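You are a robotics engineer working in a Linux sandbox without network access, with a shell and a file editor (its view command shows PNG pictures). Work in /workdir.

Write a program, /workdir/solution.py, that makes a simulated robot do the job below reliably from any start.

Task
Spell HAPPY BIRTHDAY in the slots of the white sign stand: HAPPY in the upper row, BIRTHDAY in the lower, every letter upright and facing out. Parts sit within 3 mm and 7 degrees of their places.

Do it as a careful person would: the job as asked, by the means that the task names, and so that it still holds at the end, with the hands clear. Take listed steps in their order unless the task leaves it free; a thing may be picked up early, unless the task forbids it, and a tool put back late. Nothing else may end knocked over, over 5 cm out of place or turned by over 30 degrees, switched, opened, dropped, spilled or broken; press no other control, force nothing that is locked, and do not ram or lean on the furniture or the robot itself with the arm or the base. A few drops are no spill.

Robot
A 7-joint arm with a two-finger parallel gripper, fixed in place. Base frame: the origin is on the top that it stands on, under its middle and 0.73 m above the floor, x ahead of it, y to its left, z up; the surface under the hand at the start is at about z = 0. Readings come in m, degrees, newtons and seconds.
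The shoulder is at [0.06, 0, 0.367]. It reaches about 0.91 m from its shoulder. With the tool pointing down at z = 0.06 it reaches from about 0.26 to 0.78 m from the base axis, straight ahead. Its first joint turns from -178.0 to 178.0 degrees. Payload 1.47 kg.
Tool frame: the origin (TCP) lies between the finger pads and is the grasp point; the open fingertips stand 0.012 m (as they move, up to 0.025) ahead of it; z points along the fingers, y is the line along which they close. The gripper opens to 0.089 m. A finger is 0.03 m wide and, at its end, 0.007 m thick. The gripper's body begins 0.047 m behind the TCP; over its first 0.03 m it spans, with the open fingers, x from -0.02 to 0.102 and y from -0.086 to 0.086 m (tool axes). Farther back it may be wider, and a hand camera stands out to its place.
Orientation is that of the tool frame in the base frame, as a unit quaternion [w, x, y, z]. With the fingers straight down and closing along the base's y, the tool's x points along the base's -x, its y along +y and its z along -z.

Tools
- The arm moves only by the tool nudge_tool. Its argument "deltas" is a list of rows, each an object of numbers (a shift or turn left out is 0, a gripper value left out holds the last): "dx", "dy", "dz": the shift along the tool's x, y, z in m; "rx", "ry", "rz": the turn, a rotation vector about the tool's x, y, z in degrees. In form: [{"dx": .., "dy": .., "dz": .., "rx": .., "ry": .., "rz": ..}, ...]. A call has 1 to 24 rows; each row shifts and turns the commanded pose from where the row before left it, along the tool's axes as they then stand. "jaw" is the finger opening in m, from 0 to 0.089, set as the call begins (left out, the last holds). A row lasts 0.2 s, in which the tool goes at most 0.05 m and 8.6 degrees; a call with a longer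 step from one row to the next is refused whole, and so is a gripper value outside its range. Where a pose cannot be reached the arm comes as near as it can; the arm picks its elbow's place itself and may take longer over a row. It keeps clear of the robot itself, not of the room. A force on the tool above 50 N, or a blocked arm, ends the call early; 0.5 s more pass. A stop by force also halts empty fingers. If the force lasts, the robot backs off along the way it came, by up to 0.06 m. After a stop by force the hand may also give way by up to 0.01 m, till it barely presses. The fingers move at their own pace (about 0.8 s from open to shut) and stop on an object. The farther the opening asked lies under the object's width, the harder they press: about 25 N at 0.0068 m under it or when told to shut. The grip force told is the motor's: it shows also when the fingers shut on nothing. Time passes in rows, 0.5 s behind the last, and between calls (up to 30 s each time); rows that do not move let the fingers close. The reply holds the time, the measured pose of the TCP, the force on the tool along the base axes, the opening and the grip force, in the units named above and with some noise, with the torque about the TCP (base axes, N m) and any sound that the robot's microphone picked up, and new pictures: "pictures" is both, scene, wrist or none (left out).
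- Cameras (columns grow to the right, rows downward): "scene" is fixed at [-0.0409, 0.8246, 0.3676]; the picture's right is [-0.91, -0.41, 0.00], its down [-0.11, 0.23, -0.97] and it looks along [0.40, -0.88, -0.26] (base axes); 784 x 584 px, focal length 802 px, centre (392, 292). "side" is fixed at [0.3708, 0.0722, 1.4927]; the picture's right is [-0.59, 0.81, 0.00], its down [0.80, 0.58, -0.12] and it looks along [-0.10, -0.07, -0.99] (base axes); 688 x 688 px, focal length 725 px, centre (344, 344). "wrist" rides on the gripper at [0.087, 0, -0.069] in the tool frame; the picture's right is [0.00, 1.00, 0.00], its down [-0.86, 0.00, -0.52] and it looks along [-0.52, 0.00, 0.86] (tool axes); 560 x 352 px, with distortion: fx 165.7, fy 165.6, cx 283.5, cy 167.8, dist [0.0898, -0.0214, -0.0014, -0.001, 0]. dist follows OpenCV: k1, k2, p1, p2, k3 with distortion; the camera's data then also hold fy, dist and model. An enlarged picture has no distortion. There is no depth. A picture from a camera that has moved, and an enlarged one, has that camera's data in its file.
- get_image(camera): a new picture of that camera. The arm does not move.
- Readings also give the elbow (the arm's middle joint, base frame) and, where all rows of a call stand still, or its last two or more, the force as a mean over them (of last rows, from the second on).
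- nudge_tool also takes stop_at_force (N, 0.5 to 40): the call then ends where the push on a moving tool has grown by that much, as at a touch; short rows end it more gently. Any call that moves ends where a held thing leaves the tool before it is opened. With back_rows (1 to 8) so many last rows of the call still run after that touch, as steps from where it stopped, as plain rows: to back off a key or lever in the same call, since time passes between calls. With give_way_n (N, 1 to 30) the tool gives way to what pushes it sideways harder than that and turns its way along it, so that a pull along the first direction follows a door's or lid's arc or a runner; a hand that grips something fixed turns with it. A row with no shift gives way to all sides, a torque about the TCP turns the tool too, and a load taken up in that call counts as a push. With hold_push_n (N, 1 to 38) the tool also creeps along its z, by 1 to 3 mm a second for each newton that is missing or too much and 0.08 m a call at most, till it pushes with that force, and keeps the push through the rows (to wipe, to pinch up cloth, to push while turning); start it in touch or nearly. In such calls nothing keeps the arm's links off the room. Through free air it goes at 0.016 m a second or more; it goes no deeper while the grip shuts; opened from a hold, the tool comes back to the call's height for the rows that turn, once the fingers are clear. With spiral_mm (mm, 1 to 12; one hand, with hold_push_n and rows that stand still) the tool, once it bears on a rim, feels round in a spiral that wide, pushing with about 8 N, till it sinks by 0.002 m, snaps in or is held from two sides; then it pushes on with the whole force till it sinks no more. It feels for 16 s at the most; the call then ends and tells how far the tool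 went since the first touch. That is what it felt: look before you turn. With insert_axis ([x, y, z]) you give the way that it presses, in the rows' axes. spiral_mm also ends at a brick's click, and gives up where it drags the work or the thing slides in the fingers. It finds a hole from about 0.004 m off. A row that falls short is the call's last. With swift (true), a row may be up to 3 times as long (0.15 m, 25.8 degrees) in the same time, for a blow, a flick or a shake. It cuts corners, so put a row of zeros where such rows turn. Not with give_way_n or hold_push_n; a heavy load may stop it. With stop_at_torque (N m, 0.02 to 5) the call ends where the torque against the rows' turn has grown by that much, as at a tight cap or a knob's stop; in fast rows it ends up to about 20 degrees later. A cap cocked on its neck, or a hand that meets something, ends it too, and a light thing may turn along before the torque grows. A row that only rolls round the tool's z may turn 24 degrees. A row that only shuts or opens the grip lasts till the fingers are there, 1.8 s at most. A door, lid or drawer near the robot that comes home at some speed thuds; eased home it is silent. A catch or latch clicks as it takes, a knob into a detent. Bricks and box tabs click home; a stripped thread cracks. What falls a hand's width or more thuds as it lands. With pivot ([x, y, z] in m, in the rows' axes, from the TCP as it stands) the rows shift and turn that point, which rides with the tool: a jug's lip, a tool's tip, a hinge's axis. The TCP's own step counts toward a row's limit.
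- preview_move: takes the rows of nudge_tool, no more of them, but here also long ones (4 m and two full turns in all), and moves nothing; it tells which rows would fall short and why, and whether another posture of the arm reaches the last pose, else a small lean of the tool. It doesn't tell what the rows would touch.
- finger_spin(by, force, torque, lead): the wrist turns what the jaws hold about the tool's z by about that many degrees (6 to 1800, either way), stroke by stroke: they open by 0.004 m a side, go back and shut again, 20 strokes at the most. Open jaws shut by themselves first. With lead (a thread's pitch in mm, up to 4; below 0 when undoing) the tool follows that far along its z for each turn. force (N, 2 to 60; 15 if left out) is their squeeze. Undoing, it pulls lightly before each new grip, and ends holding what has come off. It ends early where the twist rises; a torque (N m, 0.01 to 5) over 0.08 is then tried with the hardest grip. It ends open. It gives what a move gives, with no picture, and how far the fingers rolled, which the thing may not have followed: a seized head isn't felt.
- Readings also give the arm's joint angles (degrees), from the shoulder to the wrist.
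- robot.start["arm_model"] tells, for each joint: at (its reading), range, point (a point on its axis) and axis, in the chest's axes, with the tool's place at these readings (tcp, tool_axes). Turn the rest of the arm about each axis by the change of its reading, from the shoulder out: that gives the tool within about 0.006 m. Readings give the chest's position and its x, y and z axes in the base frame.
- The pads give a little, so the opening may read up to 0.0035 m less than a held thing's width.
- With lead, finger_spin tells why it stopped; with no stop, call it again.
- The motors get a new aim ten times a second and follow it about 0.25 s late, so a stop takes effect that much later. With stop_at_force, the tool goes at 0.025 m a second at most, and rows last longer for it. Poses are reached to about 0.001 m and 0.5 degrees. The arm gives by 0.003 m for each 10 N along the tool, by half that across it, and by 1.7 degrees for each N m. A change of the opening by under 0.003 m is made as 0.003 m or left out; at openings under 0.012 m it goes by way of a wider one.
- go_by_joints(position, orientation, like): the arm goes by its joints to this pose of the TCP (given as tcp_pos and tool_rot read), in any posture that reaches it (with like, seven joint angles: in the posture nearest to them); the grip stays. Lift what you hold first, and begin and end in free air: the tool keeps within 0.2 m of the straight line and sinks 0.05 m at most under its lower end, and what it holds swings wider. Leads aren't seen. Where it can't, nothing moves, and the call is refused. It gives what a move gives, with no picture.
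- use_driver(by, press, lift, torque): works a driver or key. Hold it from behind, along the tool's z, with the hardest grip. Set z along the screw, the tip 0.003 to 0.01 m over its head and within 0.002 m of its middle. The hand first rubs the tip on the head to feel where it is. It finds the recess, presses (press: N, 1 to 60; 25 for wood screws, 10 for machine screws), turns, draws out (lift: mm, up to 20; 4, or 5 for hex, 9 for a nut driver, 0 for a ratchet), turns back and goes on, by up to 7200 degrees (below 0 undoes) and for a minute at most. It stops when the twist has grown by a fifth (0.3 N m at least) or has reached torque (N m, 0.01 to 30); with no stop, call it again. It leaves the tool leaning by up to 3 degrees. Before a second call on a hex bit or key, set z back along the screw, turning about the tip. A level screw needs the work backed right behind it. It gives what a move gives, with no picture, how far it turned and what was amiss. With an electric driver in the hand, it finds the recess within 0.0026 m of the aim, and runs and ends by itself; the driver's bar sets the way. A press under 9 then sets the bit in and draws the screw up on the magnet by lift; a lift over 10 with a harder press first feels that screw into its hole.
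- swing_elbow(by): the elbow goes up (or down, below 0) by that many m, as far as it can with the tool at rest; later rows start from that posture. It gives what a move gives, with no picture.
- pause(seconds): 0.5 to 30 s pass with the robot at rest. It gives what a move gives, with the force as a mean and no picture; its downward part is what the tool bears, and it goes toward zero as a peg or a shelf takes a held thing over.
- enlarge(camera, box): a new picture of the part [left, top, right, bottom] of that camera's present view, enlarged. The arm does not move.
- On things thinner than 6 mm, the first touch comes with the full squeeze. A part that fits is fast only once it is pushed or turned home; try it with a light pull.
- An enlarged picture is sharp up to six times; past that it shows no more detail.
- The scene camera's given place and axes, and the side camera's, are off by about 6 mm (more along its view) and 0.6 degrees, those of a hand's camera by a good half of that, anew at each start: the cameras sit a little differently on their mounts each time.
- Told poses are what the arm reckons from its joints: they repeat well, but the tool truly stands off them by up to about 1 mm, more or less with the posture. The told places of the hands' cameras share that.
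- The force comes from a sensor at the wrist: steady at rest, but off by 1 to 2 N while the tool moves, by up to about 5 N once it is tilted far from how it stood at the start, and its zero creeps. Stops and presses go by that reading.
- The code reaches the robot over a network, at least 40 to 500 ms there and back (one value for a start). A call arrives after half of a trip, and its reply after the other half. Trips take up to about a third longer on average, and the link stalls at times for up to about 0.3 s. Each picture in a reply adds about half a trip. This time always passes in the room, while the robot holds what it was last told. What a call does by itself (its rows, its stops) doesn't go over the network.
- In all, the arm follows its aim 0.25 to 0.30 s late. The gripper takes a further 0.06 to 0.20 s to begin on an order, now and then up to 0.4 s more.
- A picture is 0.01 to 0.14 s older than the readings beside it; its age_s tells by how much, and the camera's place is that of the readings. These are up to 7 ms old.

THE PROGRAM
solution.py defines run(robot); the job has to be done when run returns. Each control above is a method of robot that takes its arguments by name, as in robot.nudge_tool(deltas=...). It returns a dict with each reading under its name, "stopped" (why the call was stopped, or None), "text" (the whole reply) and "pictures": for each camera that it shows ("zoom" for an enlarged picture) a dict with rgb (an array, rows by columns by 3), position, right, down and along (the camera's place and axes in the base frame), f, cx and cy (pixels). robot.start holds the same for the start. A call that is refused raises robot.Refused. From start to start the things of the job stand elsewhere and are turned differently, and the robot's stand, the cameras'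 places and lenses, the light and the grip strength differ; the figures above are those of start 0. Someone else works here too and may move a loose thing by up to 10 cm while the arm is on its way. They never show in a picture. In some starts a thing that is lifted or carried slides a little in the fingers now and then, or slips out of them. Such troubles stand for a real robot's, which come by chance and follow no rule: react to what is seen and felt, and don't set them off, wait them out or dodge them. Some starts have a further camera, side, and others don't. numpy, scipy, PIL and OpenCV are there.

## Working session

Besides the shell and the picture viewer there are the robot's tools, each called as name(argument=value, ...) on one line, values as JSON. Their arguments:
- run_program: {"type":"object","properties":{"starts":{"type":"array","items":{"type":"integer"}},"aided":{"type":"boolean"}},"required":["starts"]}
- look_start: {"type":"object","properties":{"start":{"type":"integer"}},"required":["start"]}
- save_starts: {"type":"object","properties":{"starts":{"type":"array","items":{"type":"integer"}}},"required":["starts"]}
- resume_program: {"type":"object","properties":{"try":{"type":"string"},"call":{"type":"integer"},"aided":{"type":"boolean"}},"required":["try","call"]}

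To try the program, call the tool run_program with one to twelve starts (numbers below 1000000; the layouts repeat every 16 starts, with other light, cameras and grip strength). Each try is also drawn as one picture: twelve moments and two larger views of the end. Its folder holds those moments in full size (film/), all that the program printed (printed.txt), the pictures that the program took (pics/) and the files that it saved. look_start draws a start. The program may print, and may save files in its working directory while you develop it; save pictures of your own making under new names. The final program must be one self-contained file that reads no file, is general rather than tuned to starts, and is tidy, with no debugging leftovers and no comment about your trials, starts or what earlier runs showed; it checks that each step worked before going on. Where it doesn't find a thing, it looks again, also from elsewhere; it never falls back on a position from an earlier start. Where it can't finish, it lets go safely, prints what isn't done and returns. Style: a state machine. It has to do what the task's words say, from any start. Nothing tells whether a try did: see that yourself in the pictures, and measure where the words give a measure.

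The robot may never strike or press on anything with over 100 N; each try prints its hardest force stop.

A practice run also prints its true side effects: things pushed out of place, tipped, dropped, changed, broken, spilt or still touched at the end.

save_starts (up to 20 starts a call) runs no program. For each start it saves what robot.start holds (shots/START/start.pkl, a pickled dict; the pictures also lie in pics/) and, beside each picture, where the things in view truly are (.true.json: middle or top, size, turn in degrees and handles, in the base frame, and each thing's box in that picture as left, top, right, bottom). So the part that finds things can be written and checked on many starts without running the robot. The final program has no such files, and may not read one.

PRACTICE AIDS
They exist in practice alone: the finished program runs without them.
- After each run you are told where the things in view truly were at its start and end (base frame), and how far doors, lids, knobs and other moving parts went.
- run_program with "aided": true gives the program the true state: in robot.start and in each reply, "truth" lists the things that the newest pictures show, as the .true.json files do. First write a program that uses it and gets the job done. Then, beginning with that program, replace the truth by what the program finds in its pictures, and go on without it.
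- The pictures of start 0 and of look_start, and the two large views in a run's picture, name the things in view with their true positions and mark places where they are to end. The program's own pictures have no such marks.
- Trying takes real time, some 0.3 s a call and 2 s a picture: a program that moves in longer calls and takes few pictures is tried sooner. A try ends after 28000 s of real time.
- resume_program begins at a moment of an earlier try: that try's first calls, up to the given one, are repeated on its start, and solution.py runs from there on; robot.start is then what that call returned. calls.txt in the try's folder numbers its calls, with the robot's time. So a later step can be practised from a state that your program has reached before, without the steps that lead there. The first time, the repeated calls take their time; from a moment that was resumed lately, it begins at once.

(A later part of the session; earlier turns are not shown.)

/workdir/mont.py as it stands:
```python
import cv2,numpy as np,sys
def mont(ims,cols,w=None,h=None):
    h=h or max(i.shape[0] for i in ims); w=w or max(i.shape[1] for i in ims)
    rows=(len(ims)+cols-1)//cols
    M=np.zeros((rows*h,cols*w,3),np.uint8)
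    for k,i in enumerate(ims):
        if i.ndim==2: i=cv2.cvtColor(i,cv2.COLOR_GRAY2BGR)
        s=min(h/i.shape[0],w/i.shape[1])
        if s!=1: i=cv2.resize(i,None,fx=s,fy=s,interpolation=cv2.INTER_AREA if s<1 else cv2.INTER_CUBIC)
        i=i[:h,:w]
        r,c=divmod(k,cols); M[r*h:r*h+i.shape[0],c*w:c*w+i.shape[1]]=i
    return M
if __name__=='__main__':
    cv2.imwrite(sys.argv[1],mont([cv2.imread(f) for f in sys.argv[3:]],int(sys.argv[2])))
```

View /workdir/v/scene0.png

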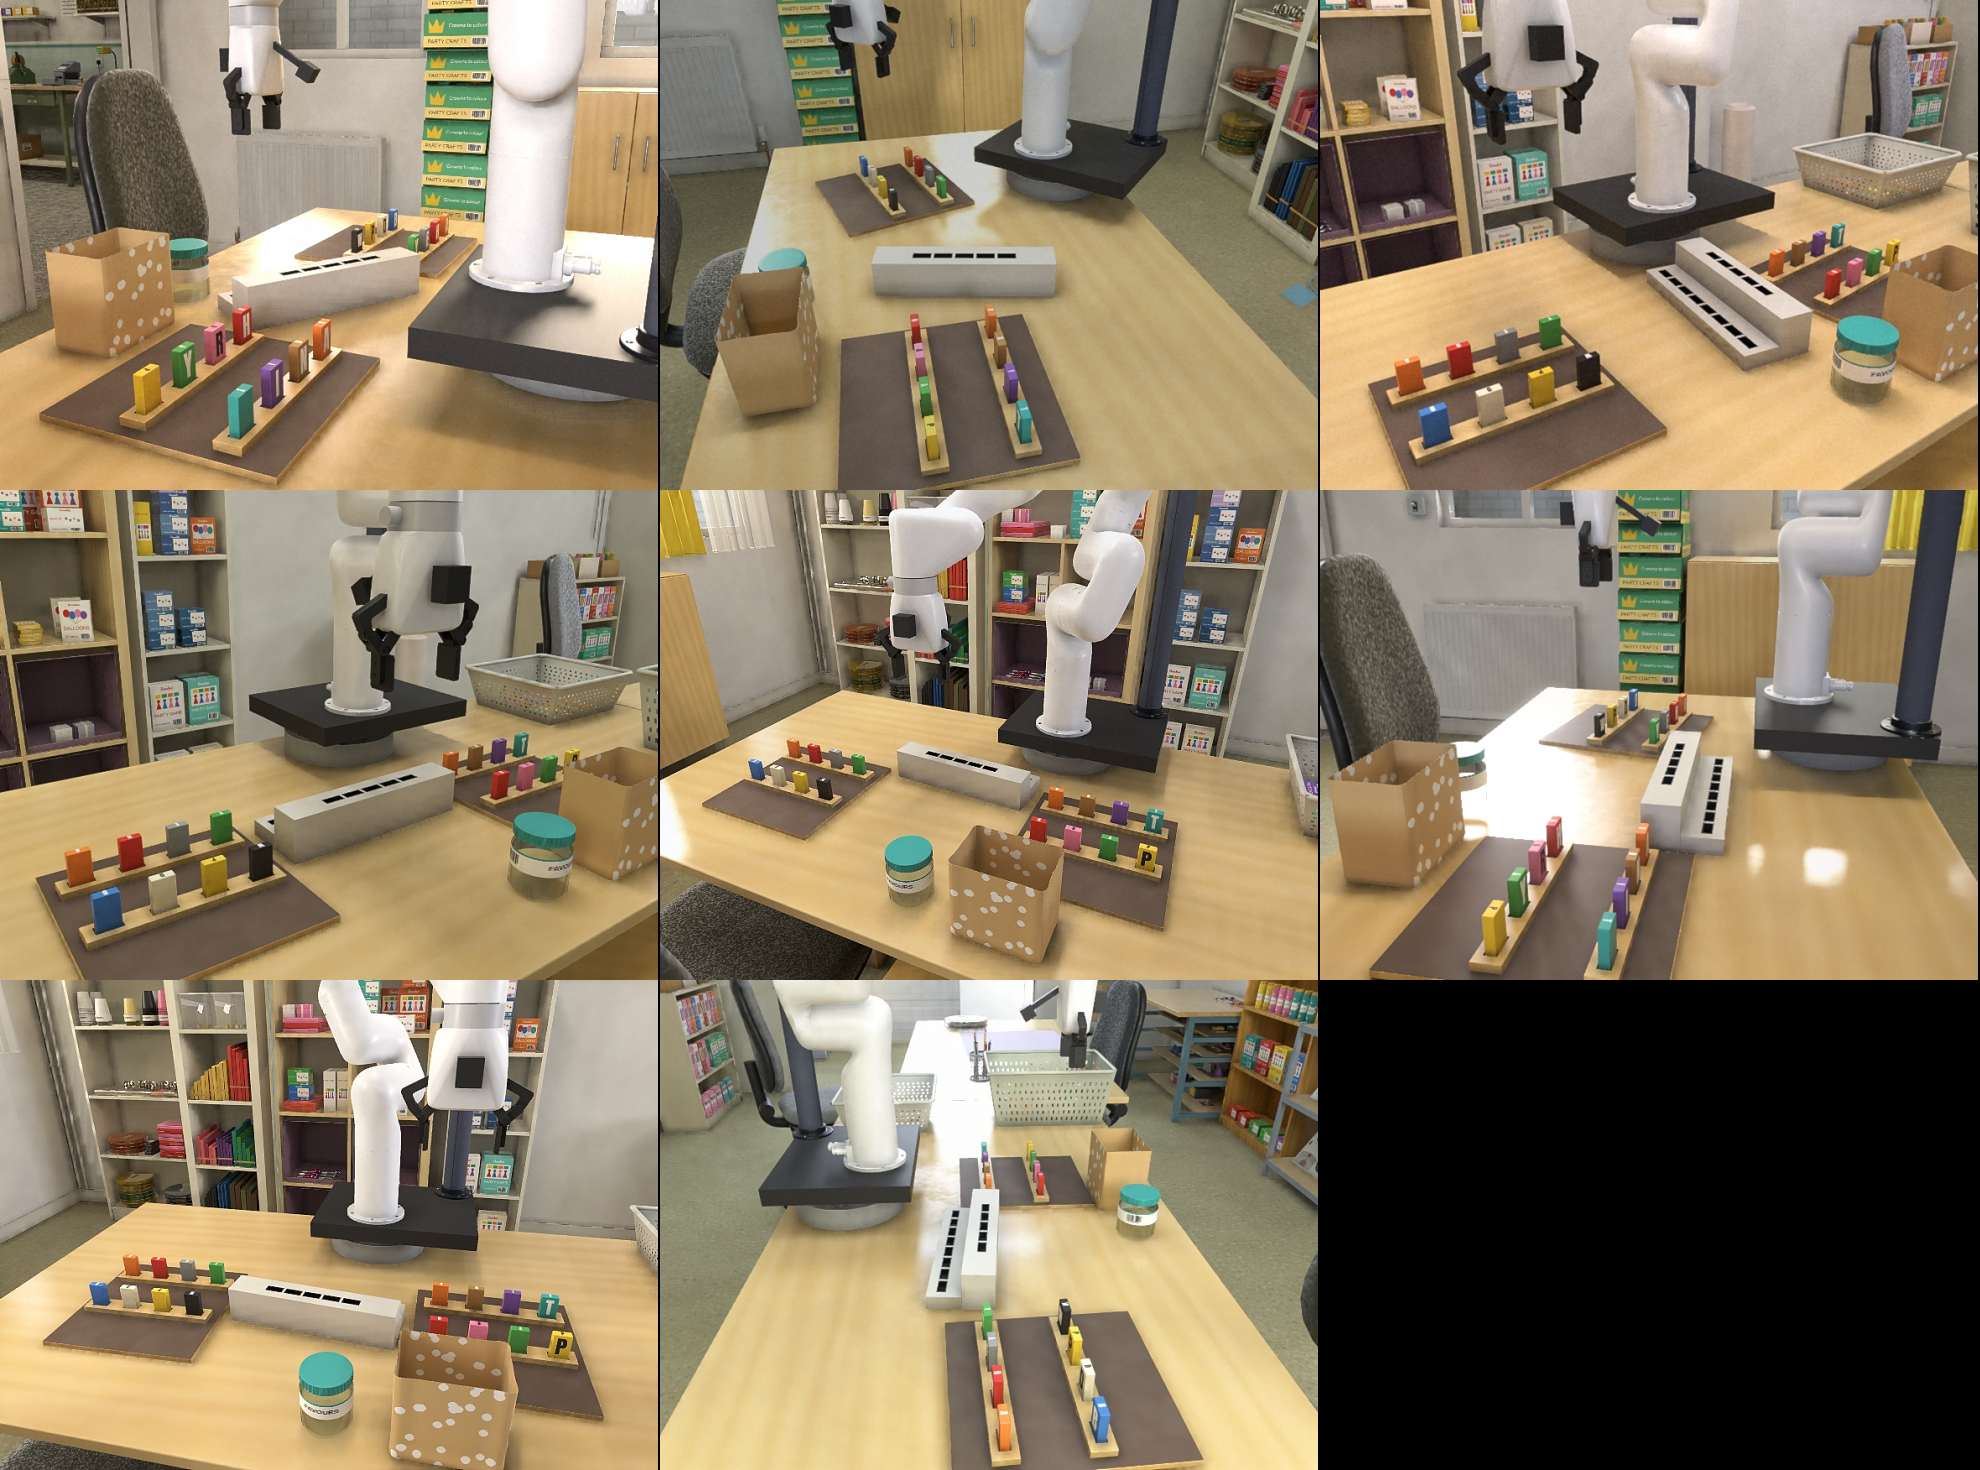

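View /workdir/v/side0.png

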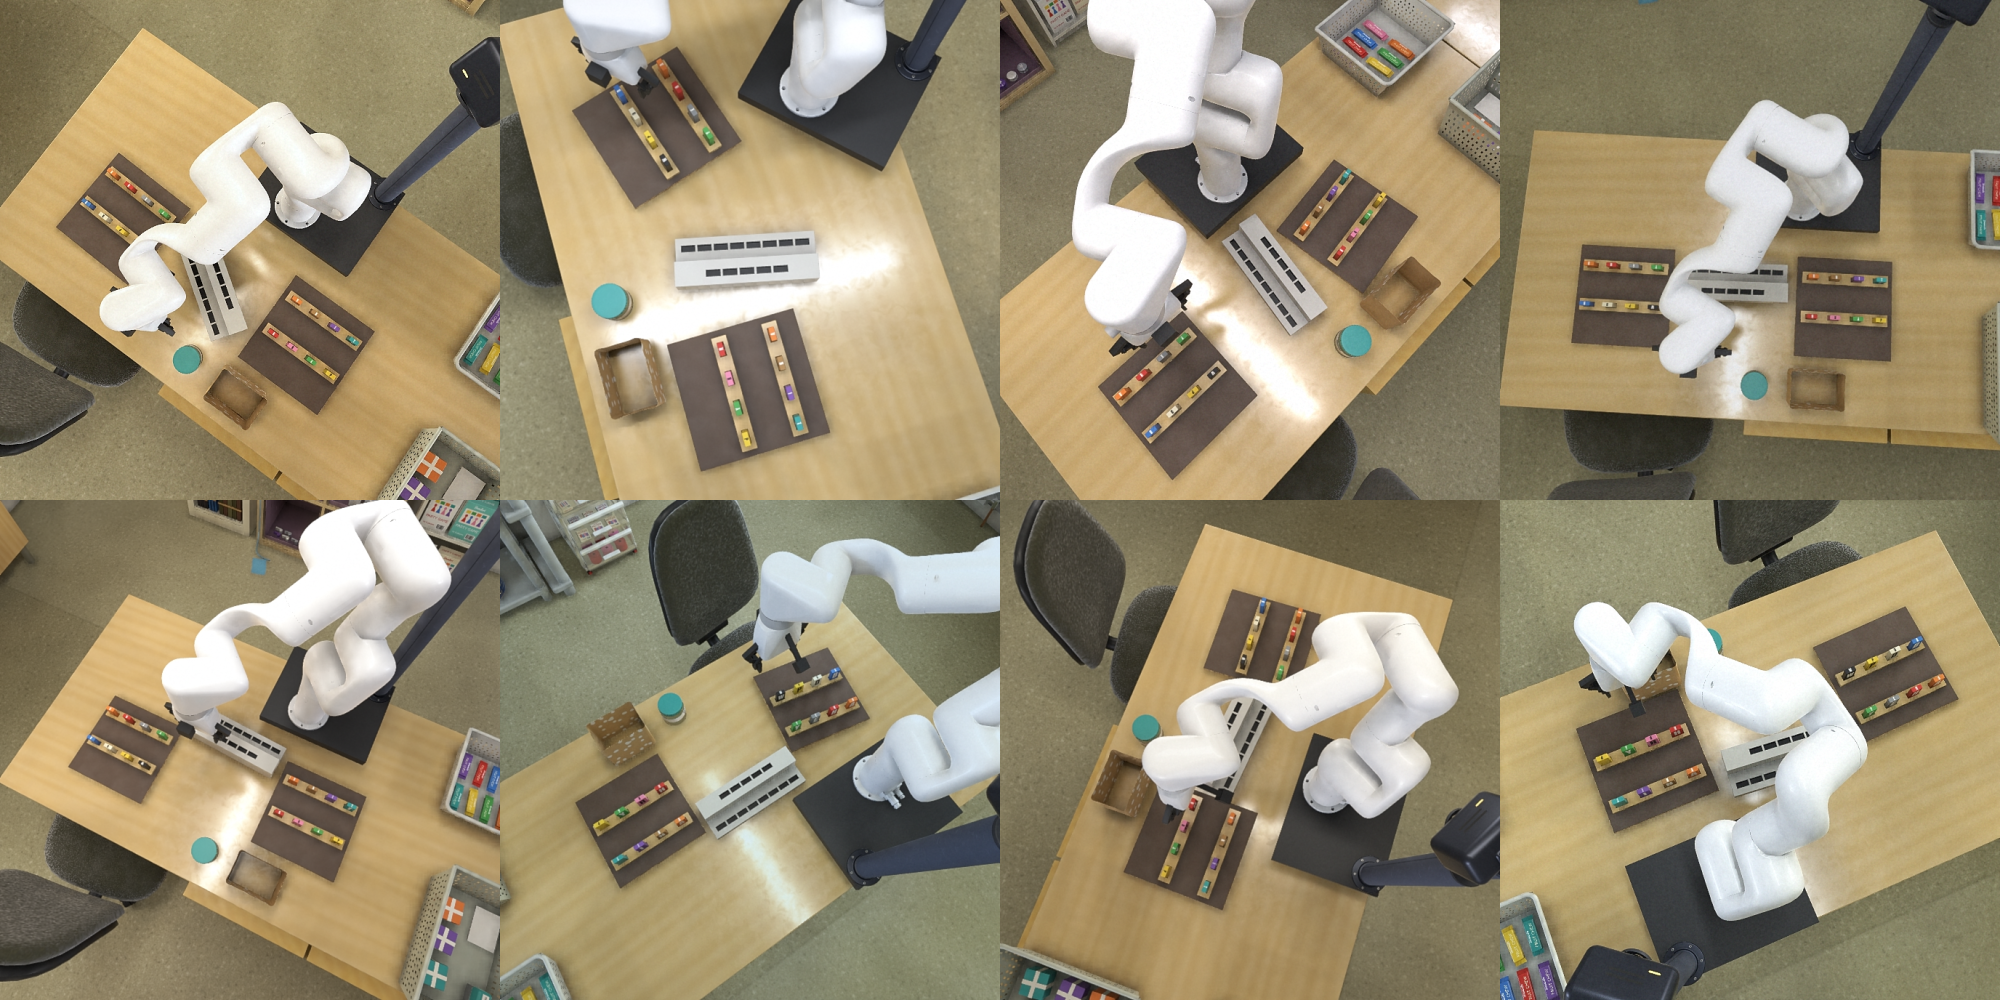

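View /workdir/v/scene1.png

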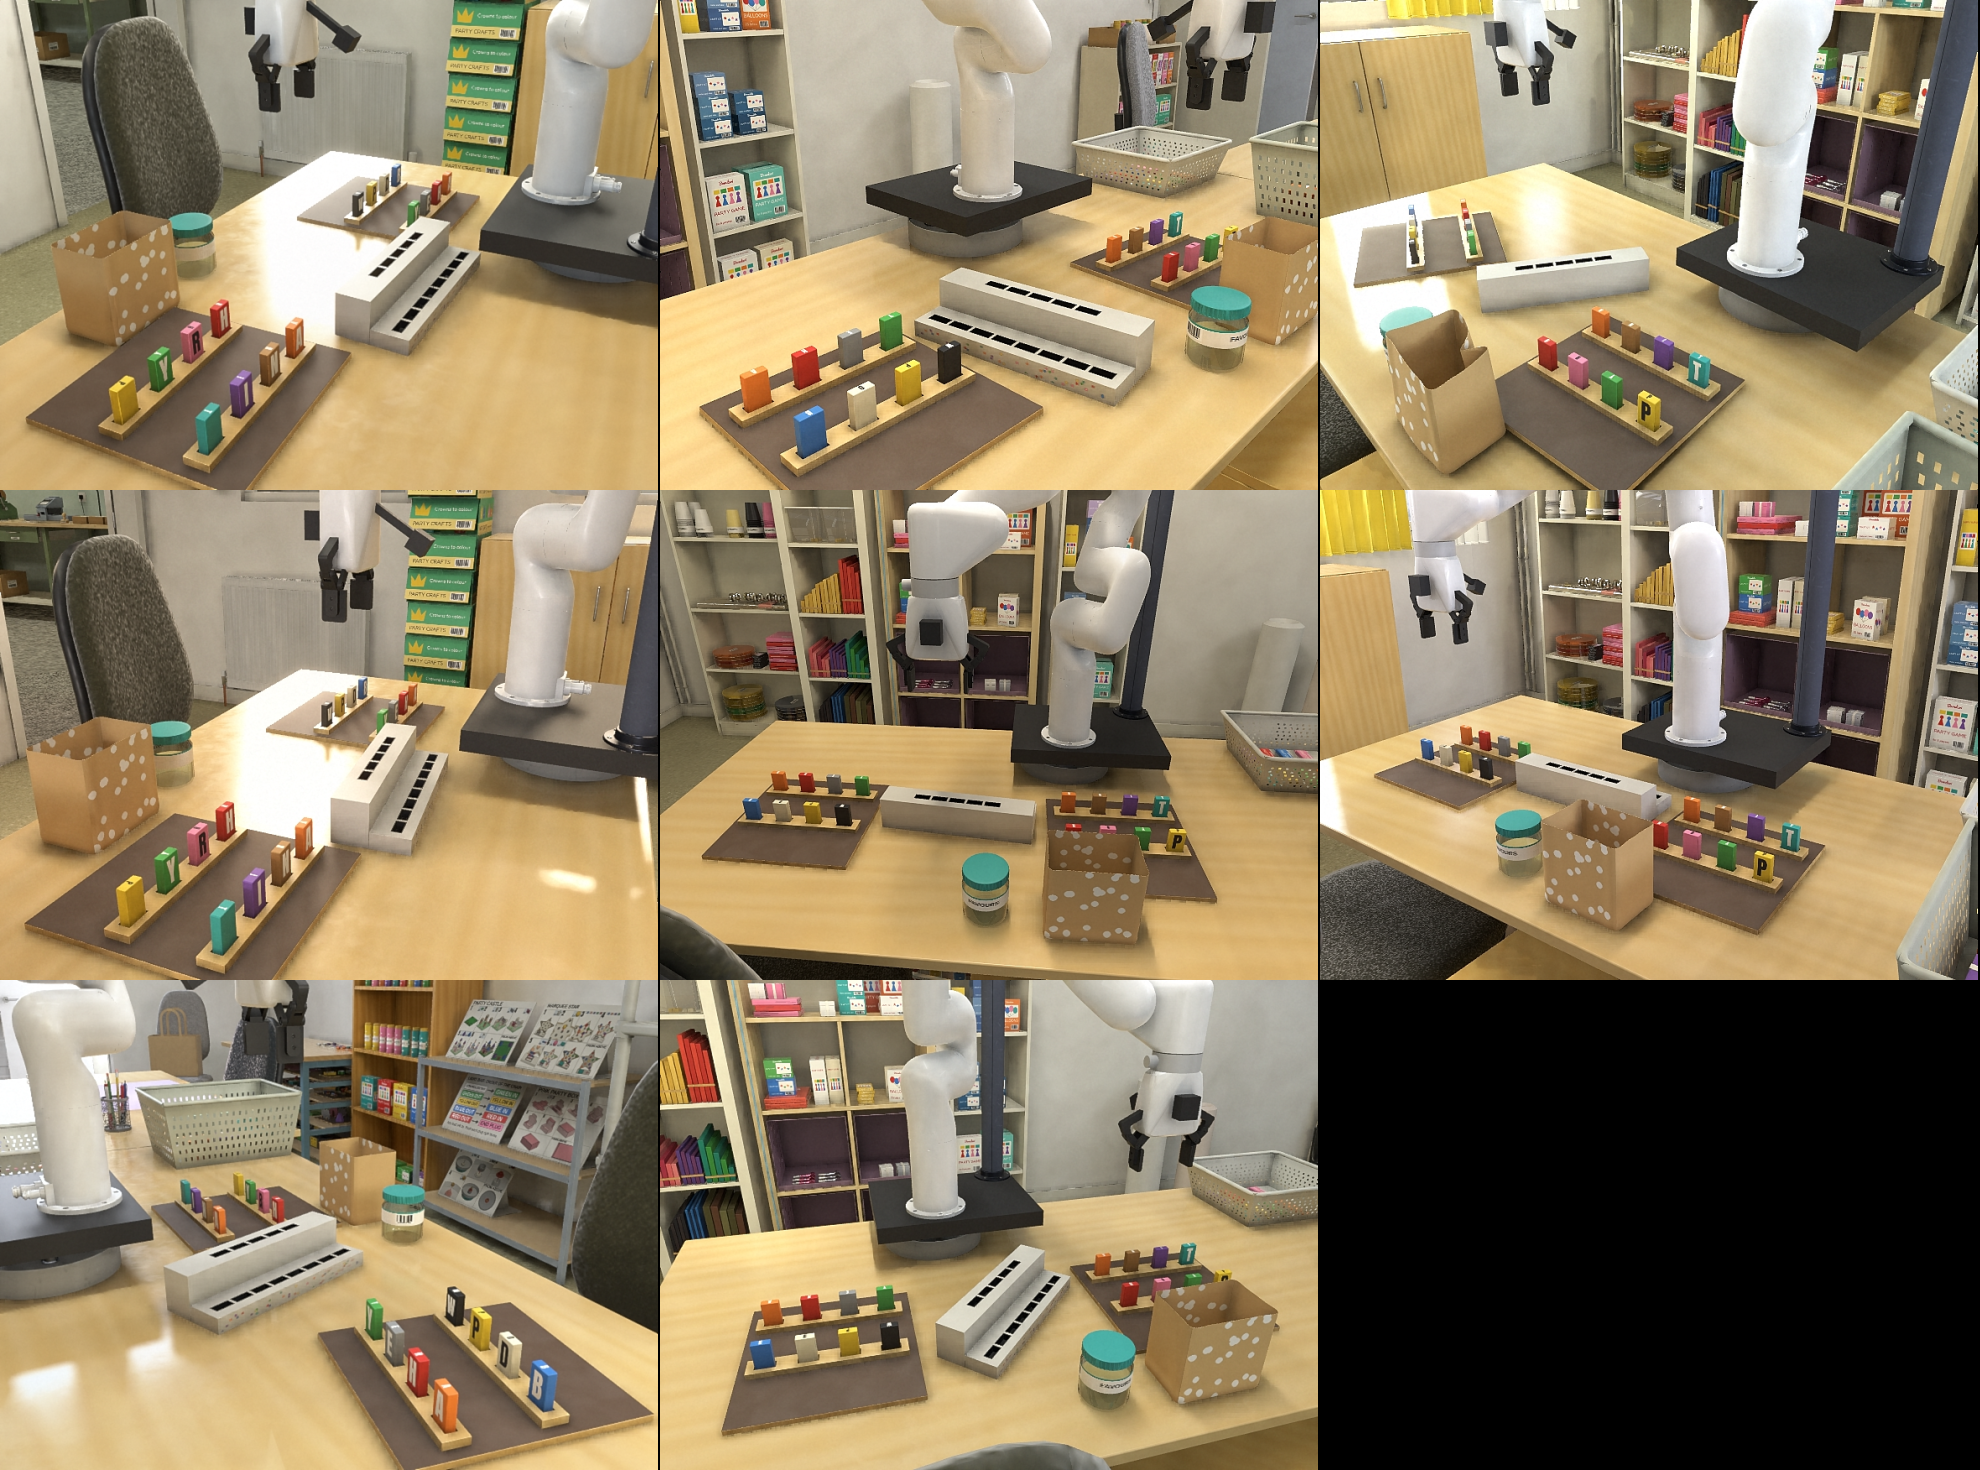

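View /workdir/v/side1.png

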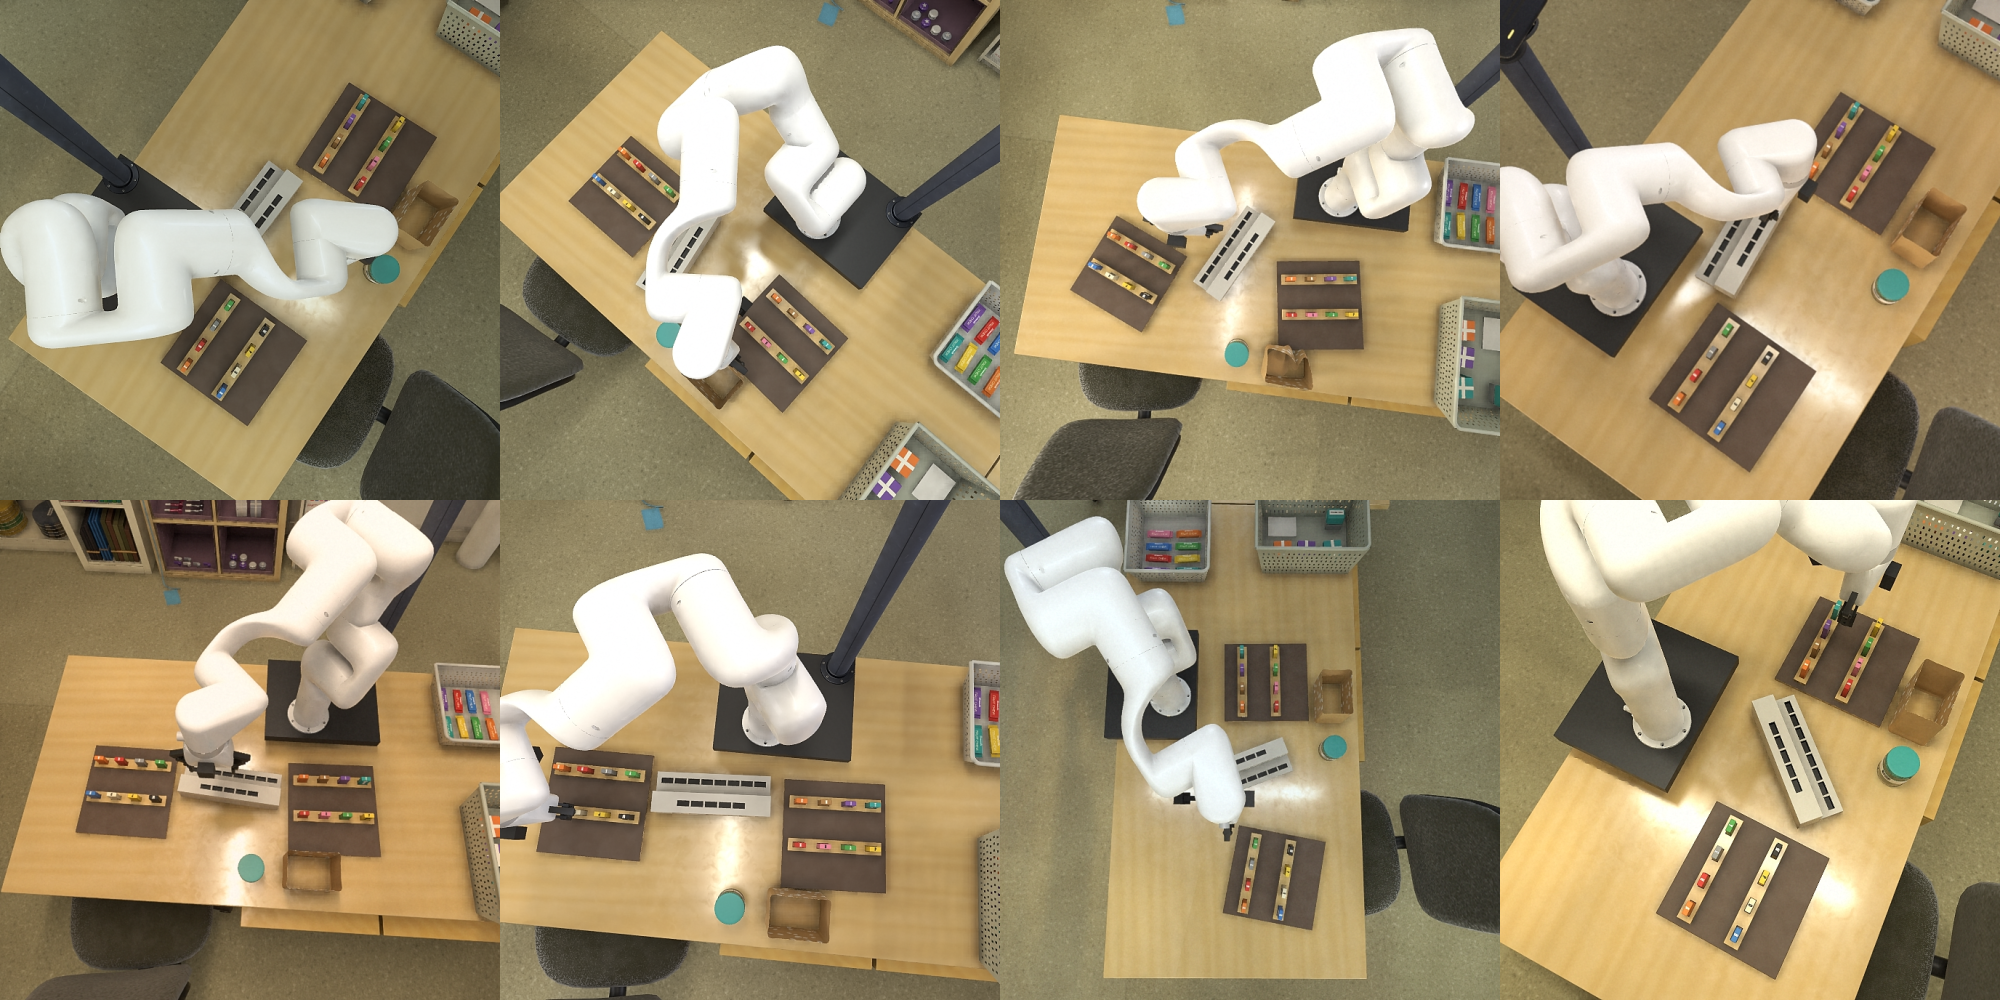

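look_start(start=4)

```text
time_s: 0.0
tcp_pos: [0.3026, -0.2223, 0.2708]
tool_rot: [0.0, 0.0, 1.0, 0.0]
ft_force: [0.0, 0.0, 0.0]
torque: [0.0, 0.0, 0.0]
grip_width: 0.0887
grip_force: 0.1
joint angles: [-47.5, -23.8, 4.9, 149.7, 2.5, 54.0, 135.4]
elbow: [0.0162, 0.0549, 0.656]
chest position: [-0.0001, -0.0002, 0.3669]
chest axes: [[1.0, 0.0, 0.0], [0.0, 1.0, 0.0], [0.0, 0.0, 1.0]]
pictures: runs/002_start4/pics/000_scene.png, runs/002_start4/pics/000_wrist.png, runs/002_start4/pics/000_side.png
```

View /workdir/runs/002_start4/pics/000_scene.png

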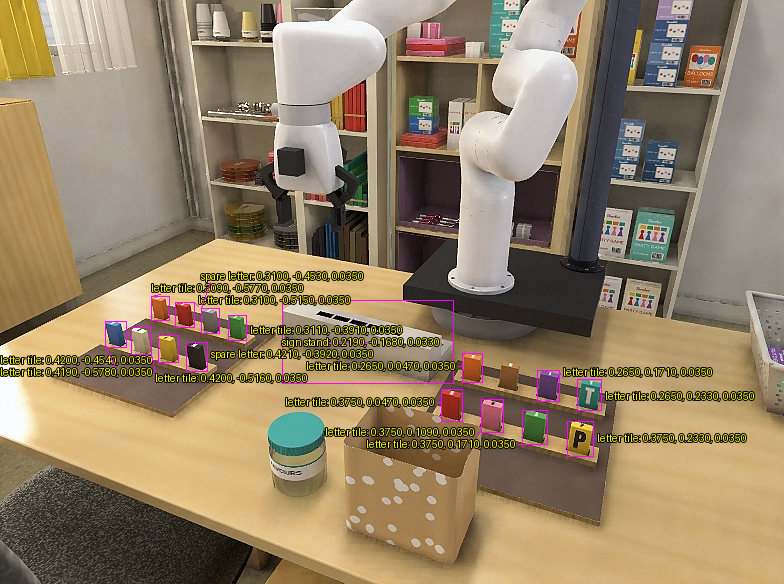

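```bash
cd /workdir; python3 -c "
from mont import *
cv2.imwrite('v/wr.png',mont([cv2.imread(f'shots/{s}/pics/000_wrist.png') for s in [1,2,4,6,8,10,11,12,15]],3))
"
```

```text
(no output)
```

View /workdir/v/wr.png

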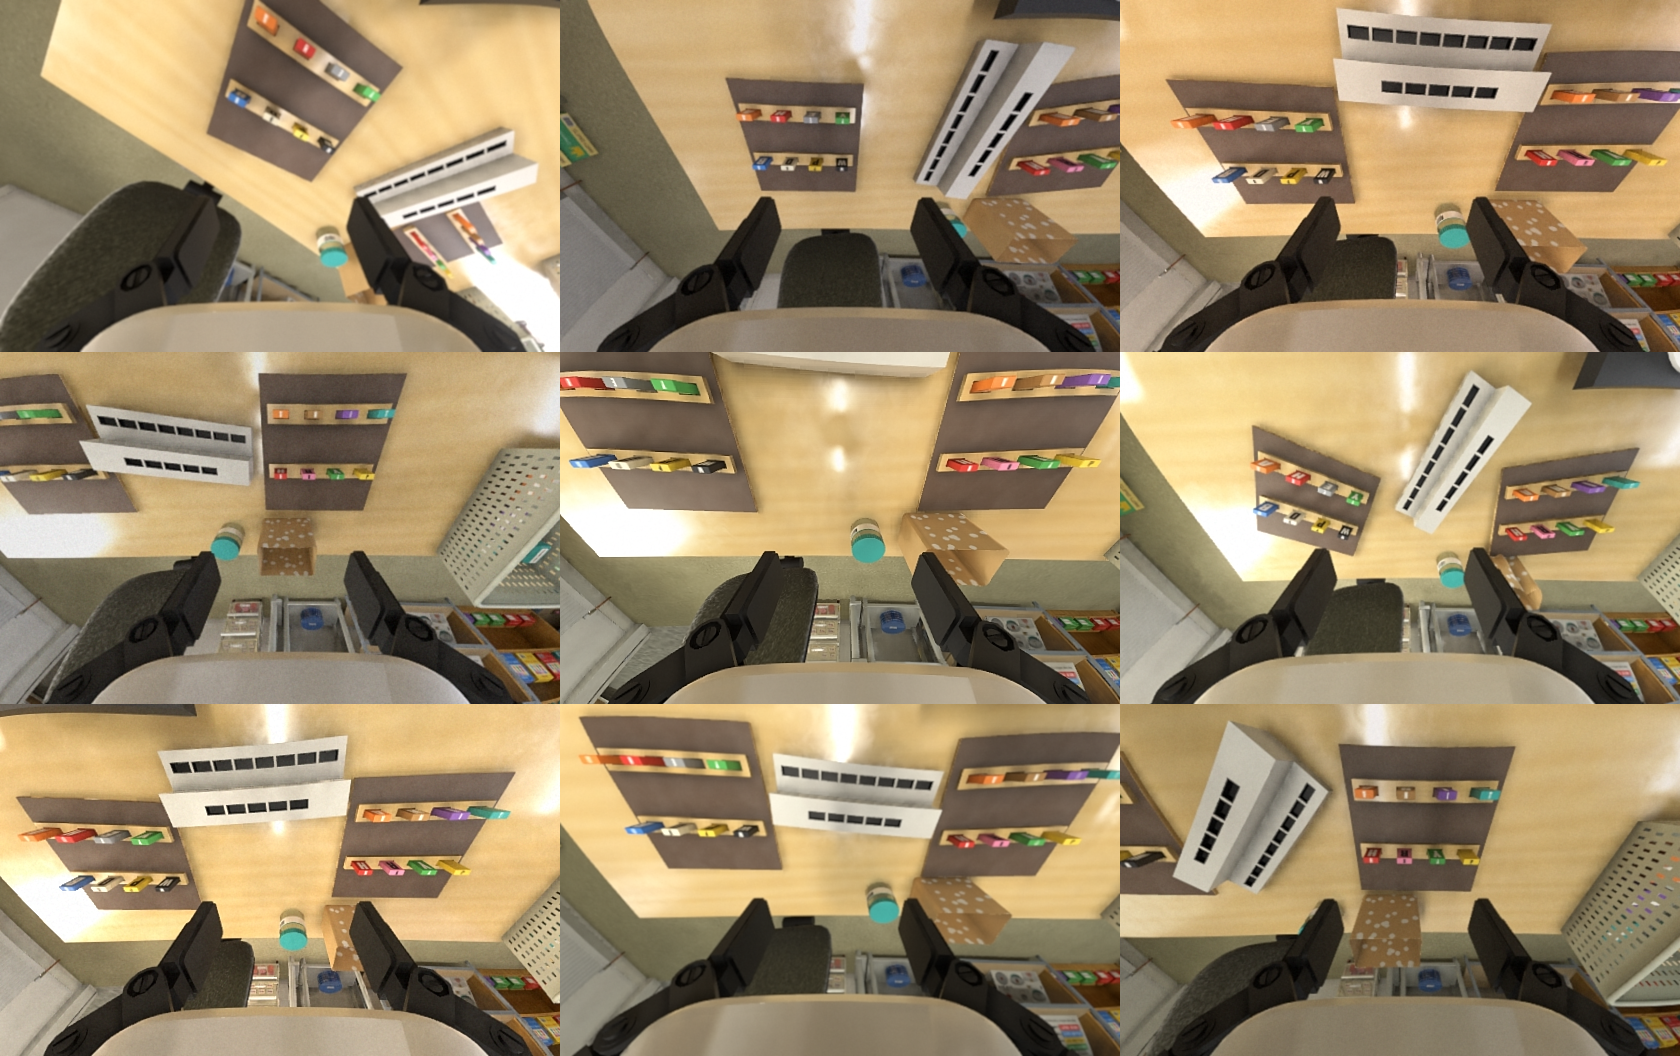

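```bash
cd /workdir; cat > solution.py <<'E'
import numpy as np, pickle, time
from scipy.spatial.transform import Rotation as Rot
def Rq(q): return Rot.from_quat([q[1],q[2],q[3],q[0]]).as_matrix()
def down(yaw):
    c,s=np.cos(np.radians(yaw)),np.sin(np.radians(yaw))
    return np.array([[c,s,0],[s,-c,0],[0,0,-1.]])
def run(robot):
    st={'r':robot.start}
    log=[]
    def rows(p,R):
        r=st['r']; p0=np.array(r['tcp_pos']); R0=Rq(r['tool_rot'])
        rv=Rot.from_matrix(R0.T@R).as_rotvec()
        n=int(max(1,np.ceil(np.linalg.norm(p-p0)/0.045),np.ceil(np.degrees(np.linalg.norm(rv))/8)))
        out=[];Rc=R0
        for i in range(n):
            d=Rc.T@(p-p0)/n; w=np.degrees(rv)/n
            out.append(dict(dx=d[0],dy=d[1],dz=d[2],rx=w[0],ry=w[1],rz=w[2])); Rc=Rc@Rot.from_rotvec(rv/n).as_matrix()
        return out
    def go(p,R,**k):
        t=time.time()
        st['r']=robot.nudge_tool(deltas=rows(np.array(p,float),R),**k); print('GO',p,time.time()-t); print(st['r']['text'])
        log.append(st['r'])
    def zoom(box,cam='wrist'):
        t=time.time()
        r=robot.enlarge(camera=cam,box=box); log.append(r)
        print('ZOOM',box,time.time()-t,{k:(v if k!='rgb' else v.shape) for k,v in r['pictures']['zoom'].items()})
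    print(robot.start.keys())
    go([0.31,-0.168,0.22],down(180),pictures='wrist')
    zoom([0,0,560,352])
    zoom([140,0,420,176])
    zoom([230,20,330,120])
    go([0.33,0.14,0.18],down(180),pictures='wrist')
    zoom([140,0,420,176])
    go([0.375,0.109,0.12],down(180),pictures='wrist')
    zoom([190,40,380,230])
    go([0.375,0.109,0.12],down(90),pictures='both',jaw=0.03)
    zoom([190,40,380,230])
    print(robot.preview_move(deltas=rows(np.array([0.2,-0.047,0.12]),down(90)))['text'])
    pickle.dump(log,open('log.pkl','wb'))
E
```

```text
(no output)
```

run_program(starts=[4], aided=true)

```text
start 4: the program ran to its end; ended at 10 s after 11 calls; force stops 0; side effects: none; picture: runs/003_start4/film.png
truly, at the start (base frame, m): sign stand middle [0.219, -0.168, 0.033], turned -94.0 degrees; letter tile middle [0.31, -0.515, 0.035], turned -91.0 degrees; letter tile middle [0.265, 0.047, 0.035], turned -90.0 degrees; letter tile middle [0.375, 0.233, 0.035], turned 90.0 degrees; letter tile middle [0.42, -0.454, 0.035], turned -91.0 degrees; letter tile middle [0.311, -0.391, 0.035], turned -91.0 degrees; letter tile middle [0.419, -0.578, 0.035], turned -91.0 degrees; letter tile middle [0.265, 0.171, 0.035], turned -90.0 degrees; letter tile middle [0.375, 0.109, 0.035], turned -90.0 degrees; letter tile middle [0.265, 0.233, 0.035], turned 90.0 degrees; letter tile middle [0.375, 0.047, 0.035], turned -90.0 degrees; letter tile middle [0.42, -0.516, 0.035], turned -91.0 degrees; letter tile middle [0.309, -0.577, 0.035], turned -91.0 degrees; letter tile middle [0.375, 0.171, 0.035], turned -90.0 degrees; spare letter middle [0.421, -0.392, 0.035], turned -91.0 degrees; spare letter middle [0.31, -0.453, 0.035], turned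 -91.0 degrees
truly, at the end (base frame, m): sign stand middle [0.219, -0.168, 0.033], turned -94.0 degrees; letter tile middle [0.31, -0.515, 0.035], turned -91.0 degrees; letter tile middle [0.265, 0.047, 0.035], turned -90.0 degrees; letter tile middle [0.375, 0.233, 0.035], turned 90.0 degrees; letter tile middle [0.42, -0.454, 0.035], turned -91.0 degrees; letter tile middle [0.311, -0.391, 0.035], turned -91.0 degrees; letter tile middle [0.419, -0.578, 0.035], turned -91.0 degrees; letter tile middle [0.265, 0.171, 0.035], turned -90.0 degrees; letter tile middle [0.375, 0.109, 0.035], turned -90.0 degrees; letter tile middle [0.265, 0.233, 0.035], turned 90.0 degrees; letter tile middle [0.375, 0.047, 0.035], turned -90.0 degrees; letter tile middle [0.42, -0.516, 0.035], turned -91.0 degrees; letter tile middle [0.309, -0.577, 0.035], turned -91.0 degrees; letter tile middle [0.375, 0.171, 0.035], turned -90.0 degrees; left letter board middle [0.345, 0.14, 0.01], turned -90.0 degrees; spare letter middle [0.265, 0.109, 0.035], turned -90.0 degrees
[-0.1, 0.0, -0.2]
torque: [-0.01, -0.02, 0.0]
grip_width: 0.0887
grip_force: 0.1
joint angles: [-59.5, -111.8, 74.6, 153.0, 86.7, 116.3, 149.6]
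elbow: [-0.0369, 0.265, 0.2711]
joints allow a turn about the tool's z of: [20.0, -30.0]
chest position: [-0.0001, -0.0002, 0.3669]
chest axes: [[1.0, 0.0, 0.0], [0.0, 1.0, 0.0], [0.0, 0.0, 1.0]]
ZOOM [140, 0, 420, 176] 0.5451149940490723 {'position': array([0.2451, 0.1391, 0.2495]), 'right': array([-0.0019,  1.    ,  0.0021]), 'down': array([8.563e-01, 6.000e-04, 5.166e-01]), 'along': array([ 0.5165,  0.0028, -0.8563]), 'f': 347.7, 'cx': 285.8, 'cy': 331.3, 'age_s': 0.045, 'rgb': (350, 560, 3)}
GO [0.375, 0.109, 0.12] 1.6677792072296143
time_s: 8.1
tcp_pos: [0.3749, 0.1096, 0.12]
tool_rot: [0.001, 0.003, 1.0, 0.001]
ft_force: [-0.1, 0.0, 0.0]
torque: [0.0, -0.02, 0.0]
grip_width: 0.0887
grip_force: 0.1
joint angles: [-66.0, -96.7, 89.2, 149.5, 92.9, 96.2, 144.9]
elbow: [-0.0102, 0.287, 0.3329]
joints allow a turn about the tool's z of: [30.0, -320.0]
chest position: [-0.0001, -0.0002, 0.3669]
chest axes: [[1.0, 0.0, 0.0], [0.0, 1.0, 0.0], [0.0, 0.0, 1.0]]
ZOOM [190, 40, 380, 230] 0.37825822830200195 {'position': array([0.2889, 0.11  , 0.1893]), 'right': array([0.0045, 1.    , 0.0027]), 'down': array([ 0.8555, -0.0052,  0.5178]), 'along': array([ 0.5178, -0.    , -0.8555]), 'f': 315.3, 'cx': 277.0, 'cy': 232.6, 'age_s': 0.025, 'rgb': (350, 560, 3)}
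GO [0.375, 0.109, 0.12] 2.1263959407806396
time_s: 9.8
tcp_pos: [0.375, 0.1093, 0.1205]
tool_rot: [0.001, 0.263, 0.965, 0.001]
ft_force: [-0.3, 0.0, -0.2]
torque: [-0.01, -0.03, 0.0]
grip_width: 0.0299
grip_force: 0.0
joint angles: [-66.0, -94.4, 89.4, 149.5, 91.8, 94.1, 175.1]
elbow: [-0.0108, 0.2881, 0.3449]
out of reach, approached as far as the arm can: row 5 (row 5: joint 7 at its end (1 is at the shoulder); short by 0.0 m and 7.0 degrees)
joints allow a turn about the tool's z of: [0.0, -350.0]
chest position: [-0.0001, -0.0002, 0.3669]
chest axes: [[1.0, 0.0, 0.0], [0.0, 1.0, 0.0], [0.0, 0.0, 1.0]]
ZOOM [190, 40, 380, 230] 0.4661080837249756 {'position': array([0.3018, 0.1538, 0.1898]), 'right': array([0.5091, 0.8607, 0.0012]), 'down': array([ 0.7366, -0.4364,  0.5167]), 'along': array([ 0.4453, -0.2621, -0.8562]), 'f': 315.3, 'cx': 277.0, 'cy': 232.6, 'age_s': 0.026, 'rgb': (350, 560, 3)}
would fall short: row 1, 2, 3, 4, 5, 7, 8 (row 1: joint 7 at its end (1 is at the shoulder); short by 0.027 m and 7.0 degrees; another posture of the arm reaches the last pose)
```

```bash
cd /workdir; ls runs/003_start4 runs/003_start4/pics; head -50 runs/003_start4/printed.txt; cat runs/003_start4/calls.txt | cut -c1-200; python3 mont.py v/a.png 3 runs/003_start4/pics/*[0-9]_*.png
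```

```text
runs/003_start4:
calls.txt
film
film.png
log.pkl
pics
printed.txt
solution.py

runs/003_start4/pics:
000_scene.json
000_scene.png
000_side.json
000_side.png
000_wrist.json
000_wrist.png
001_wrist.json
001_wrist.png
002_zoom.json
002_zoom.png
003_zoom.json
003_zoom.png
004_zoom.json
004_zoom.png
005_wrist.json
005_wrist.png
007_zoom.json
007_zoom.png
008_wrist.json
008_wrist.png
009_zoom.json
009_zoom.png
010_scene.json
010_scene.png
010_wrist.json
010_wrist.png
011_zoom.json
011_zoom.png
dict_keys(['stopped', 'text', 'time_s', 'tcp_pos', 'tool_rot', 'ft_force', 'torque', 'grip_width', 'grip_force', 'joint angles', 'elbow', 'chest position', 'chest axes', 'truth', 'pictures', 'arm_model'])
GO [0.31, -0.168, 0.22] 1.3257651329040527
time_s: 1.2
tcp_pos: [0.3093, -0.1677, 0.2196]
tool_rot: [0.0, -0.001, 1.0, 0.0]
ft_force: [-0.2, 0.0, 0.1]
torque: [0.0, -0.04, 0.01]
grip_width: 0.0887
grip_force: 0.3
joint angles: [-43.5, -24.3, 10.1, 159.4, 5.8, 44.7, 141.6]
elbow: [0.0128, 0.057, 0.6549]
joints allow a turn about the tool's z of: [80.0, -360.0]
chest position: [-0.0001, -0.0002, 0.3669]
chest axes: [[1.0, 0.0, 0.0], [0.0, 1.0, 0.0], [0.0, 0.0, 1.0]]
ZOOM [0, 0, 560, 352] 0.4029123783111572 {'position': array([ 0.2234, -0.1677,  0.2889]), 'right': array([-1.7e-03,  1.0e+00,  8.0e-04]), 'down': array([0.8565, 0.0011, 0.5162]), 'along': array([ 0.5162,  0.0017, -0.8565]), 'f': 168.1, 'cx': 283.6, 'cy': 162.2, 'age_s': 0.044, 'rgb': (350, 560, 3)}
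ZOOM [140, 0, 420, 176] 0.3775029182434082 {'position': array([ 0.2234, -0.1678,  0.289 ]), 'right': array([-0.0016,  1.    ,  0.001 ]), 'down': array([0.8564, 0.0009, 0.5164]), 'along': array([ 0.5164,  0.0017, -0.8564]), 'f': 347.7, 'cx': 285.8, 'cy': 331.3, 'age_s': 0.034, 'rgb': (350, 560, 3)}
ZOOM [230, 20, 330, 120] 0.3577854633331299 {'position': array([ 0.2234, -0.1679,  0.289 ]), 'right': array([-0.0014,  1.    ,  0.0011]), 'down': array([8.562e-01, 7.000e-04, 5.166e-01]), 'along': array([ 0.5166,  0.0017, -0.8562]), 'f': 623.5, 'cx': 292.5, 'cy': 526.6, 'age_s': 0.024, 'rgb': (350, 560, 3)}
GO [0.33, 0.14, 0.18] 4.034198045730591
time_s: 6.1
tcp_pos: [0.331, 0.1393, 0.1803]
tool_rot: [0.0, -0.001, 1.0, 0.001]
ft_force: [-0.1, 0.0, -0.2]
torque: [-0.01, -0.02, 0.0]
grip_width: 0.0887
grip_force: 0.1
joint angles: [-59.5, -111.8, 74.6, 153.0, 86.7, 116.3, 149.6]
elbow: [-0.0369, 0.265, 0.2711]
joints allow a turn about the tool's z of: [20.0, -30.0]
chest position: [-0.0001, -0.0002, 0.3669]
chest axes: [[1.0, 0.0, 0.0], [0.0, 1.0, 0.0], [0.0, 0.0, 1.0]]
ZOOM [140, 0, 420, 176] 0.5451149940490723 {'position': array([0.2451, 0.1391, 0.2495]), 'right': array([-0.0019,  1.    ,  0.0021]), 'down': array([8.563e-01, 6.000e-04, 5.166e-01]), 'along': array([ 0.5165,  0.0028, -0.8563]), 'f': 347.7, 'cx': 285.8, 'cy': 331.3, 'age_s': 0.045, 'rgb': (350, 560, 3)}
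GO [0.375, 0.109, 0.12] 1.6677792072296143
time_s: 8.1
tcp_pos: [0.3749, 0.1096, 0.12]
tool_rot: [0.001, 0.003, 1.0, 0.001]
ft_force: [-0.1, 0.0, 0.0]
torque: [0.0, -0.02, 0.0]
grip_width: 0.0887
grip_force: 0.1
joint angles: [-66.0, -96.7, 89.2, 149.5, 92.9, 96.2, 144.9]
elbow: [-0.0102, 0.287, 0.3329]
joints allow a turn about the tool's z of: [30.0, -320.0]
chest position: [-0.0001, -0.0002, 0.3669]
chest axes: [[1.0, 0.0, 0.0], [0.0, 1.0, 0.0], [0.0, 0.0, 1.0]]
ZOOM [190, 40, 380, 230] 0.37825822830200195 {'position': array([0.2889, 0.11  , 0.1893]), 'right': array([0.0045, 1.    , 0.0027]), 'down': array([ 0.8555, -0.0052,  0.5178]), 'along': array([ 0.5178, -0.    , -0.8555]), 'f': 315.3, 'cx': 277.0, 'cy': 232.6, 'age_s': 0.025, 'rgb': (350, 560, 3)}
GO [0.375, 0.109, 0.12] 2.1263959407806396
time_s: 9.8
tcp_pos: [0.375, 0.1093, 0.1205]
tool_rot: [0.001, 0.263, 0.965, 0.001]
ft_force: [-0.3, 0.0, -0.2]
1 1.2 s nudge_tool
2 1.3 s enlarge
3 1.4 s enlarge
4 1.4 s enlarge
5 6.1 s nudge_tool
6 6.2 s enlarge
7 8.1 s nudge_tool
8 8.2 s enlarge
9 9.8 s nudge_tool
10 9.9 s enlarge
11 10.0 s preview_move
```

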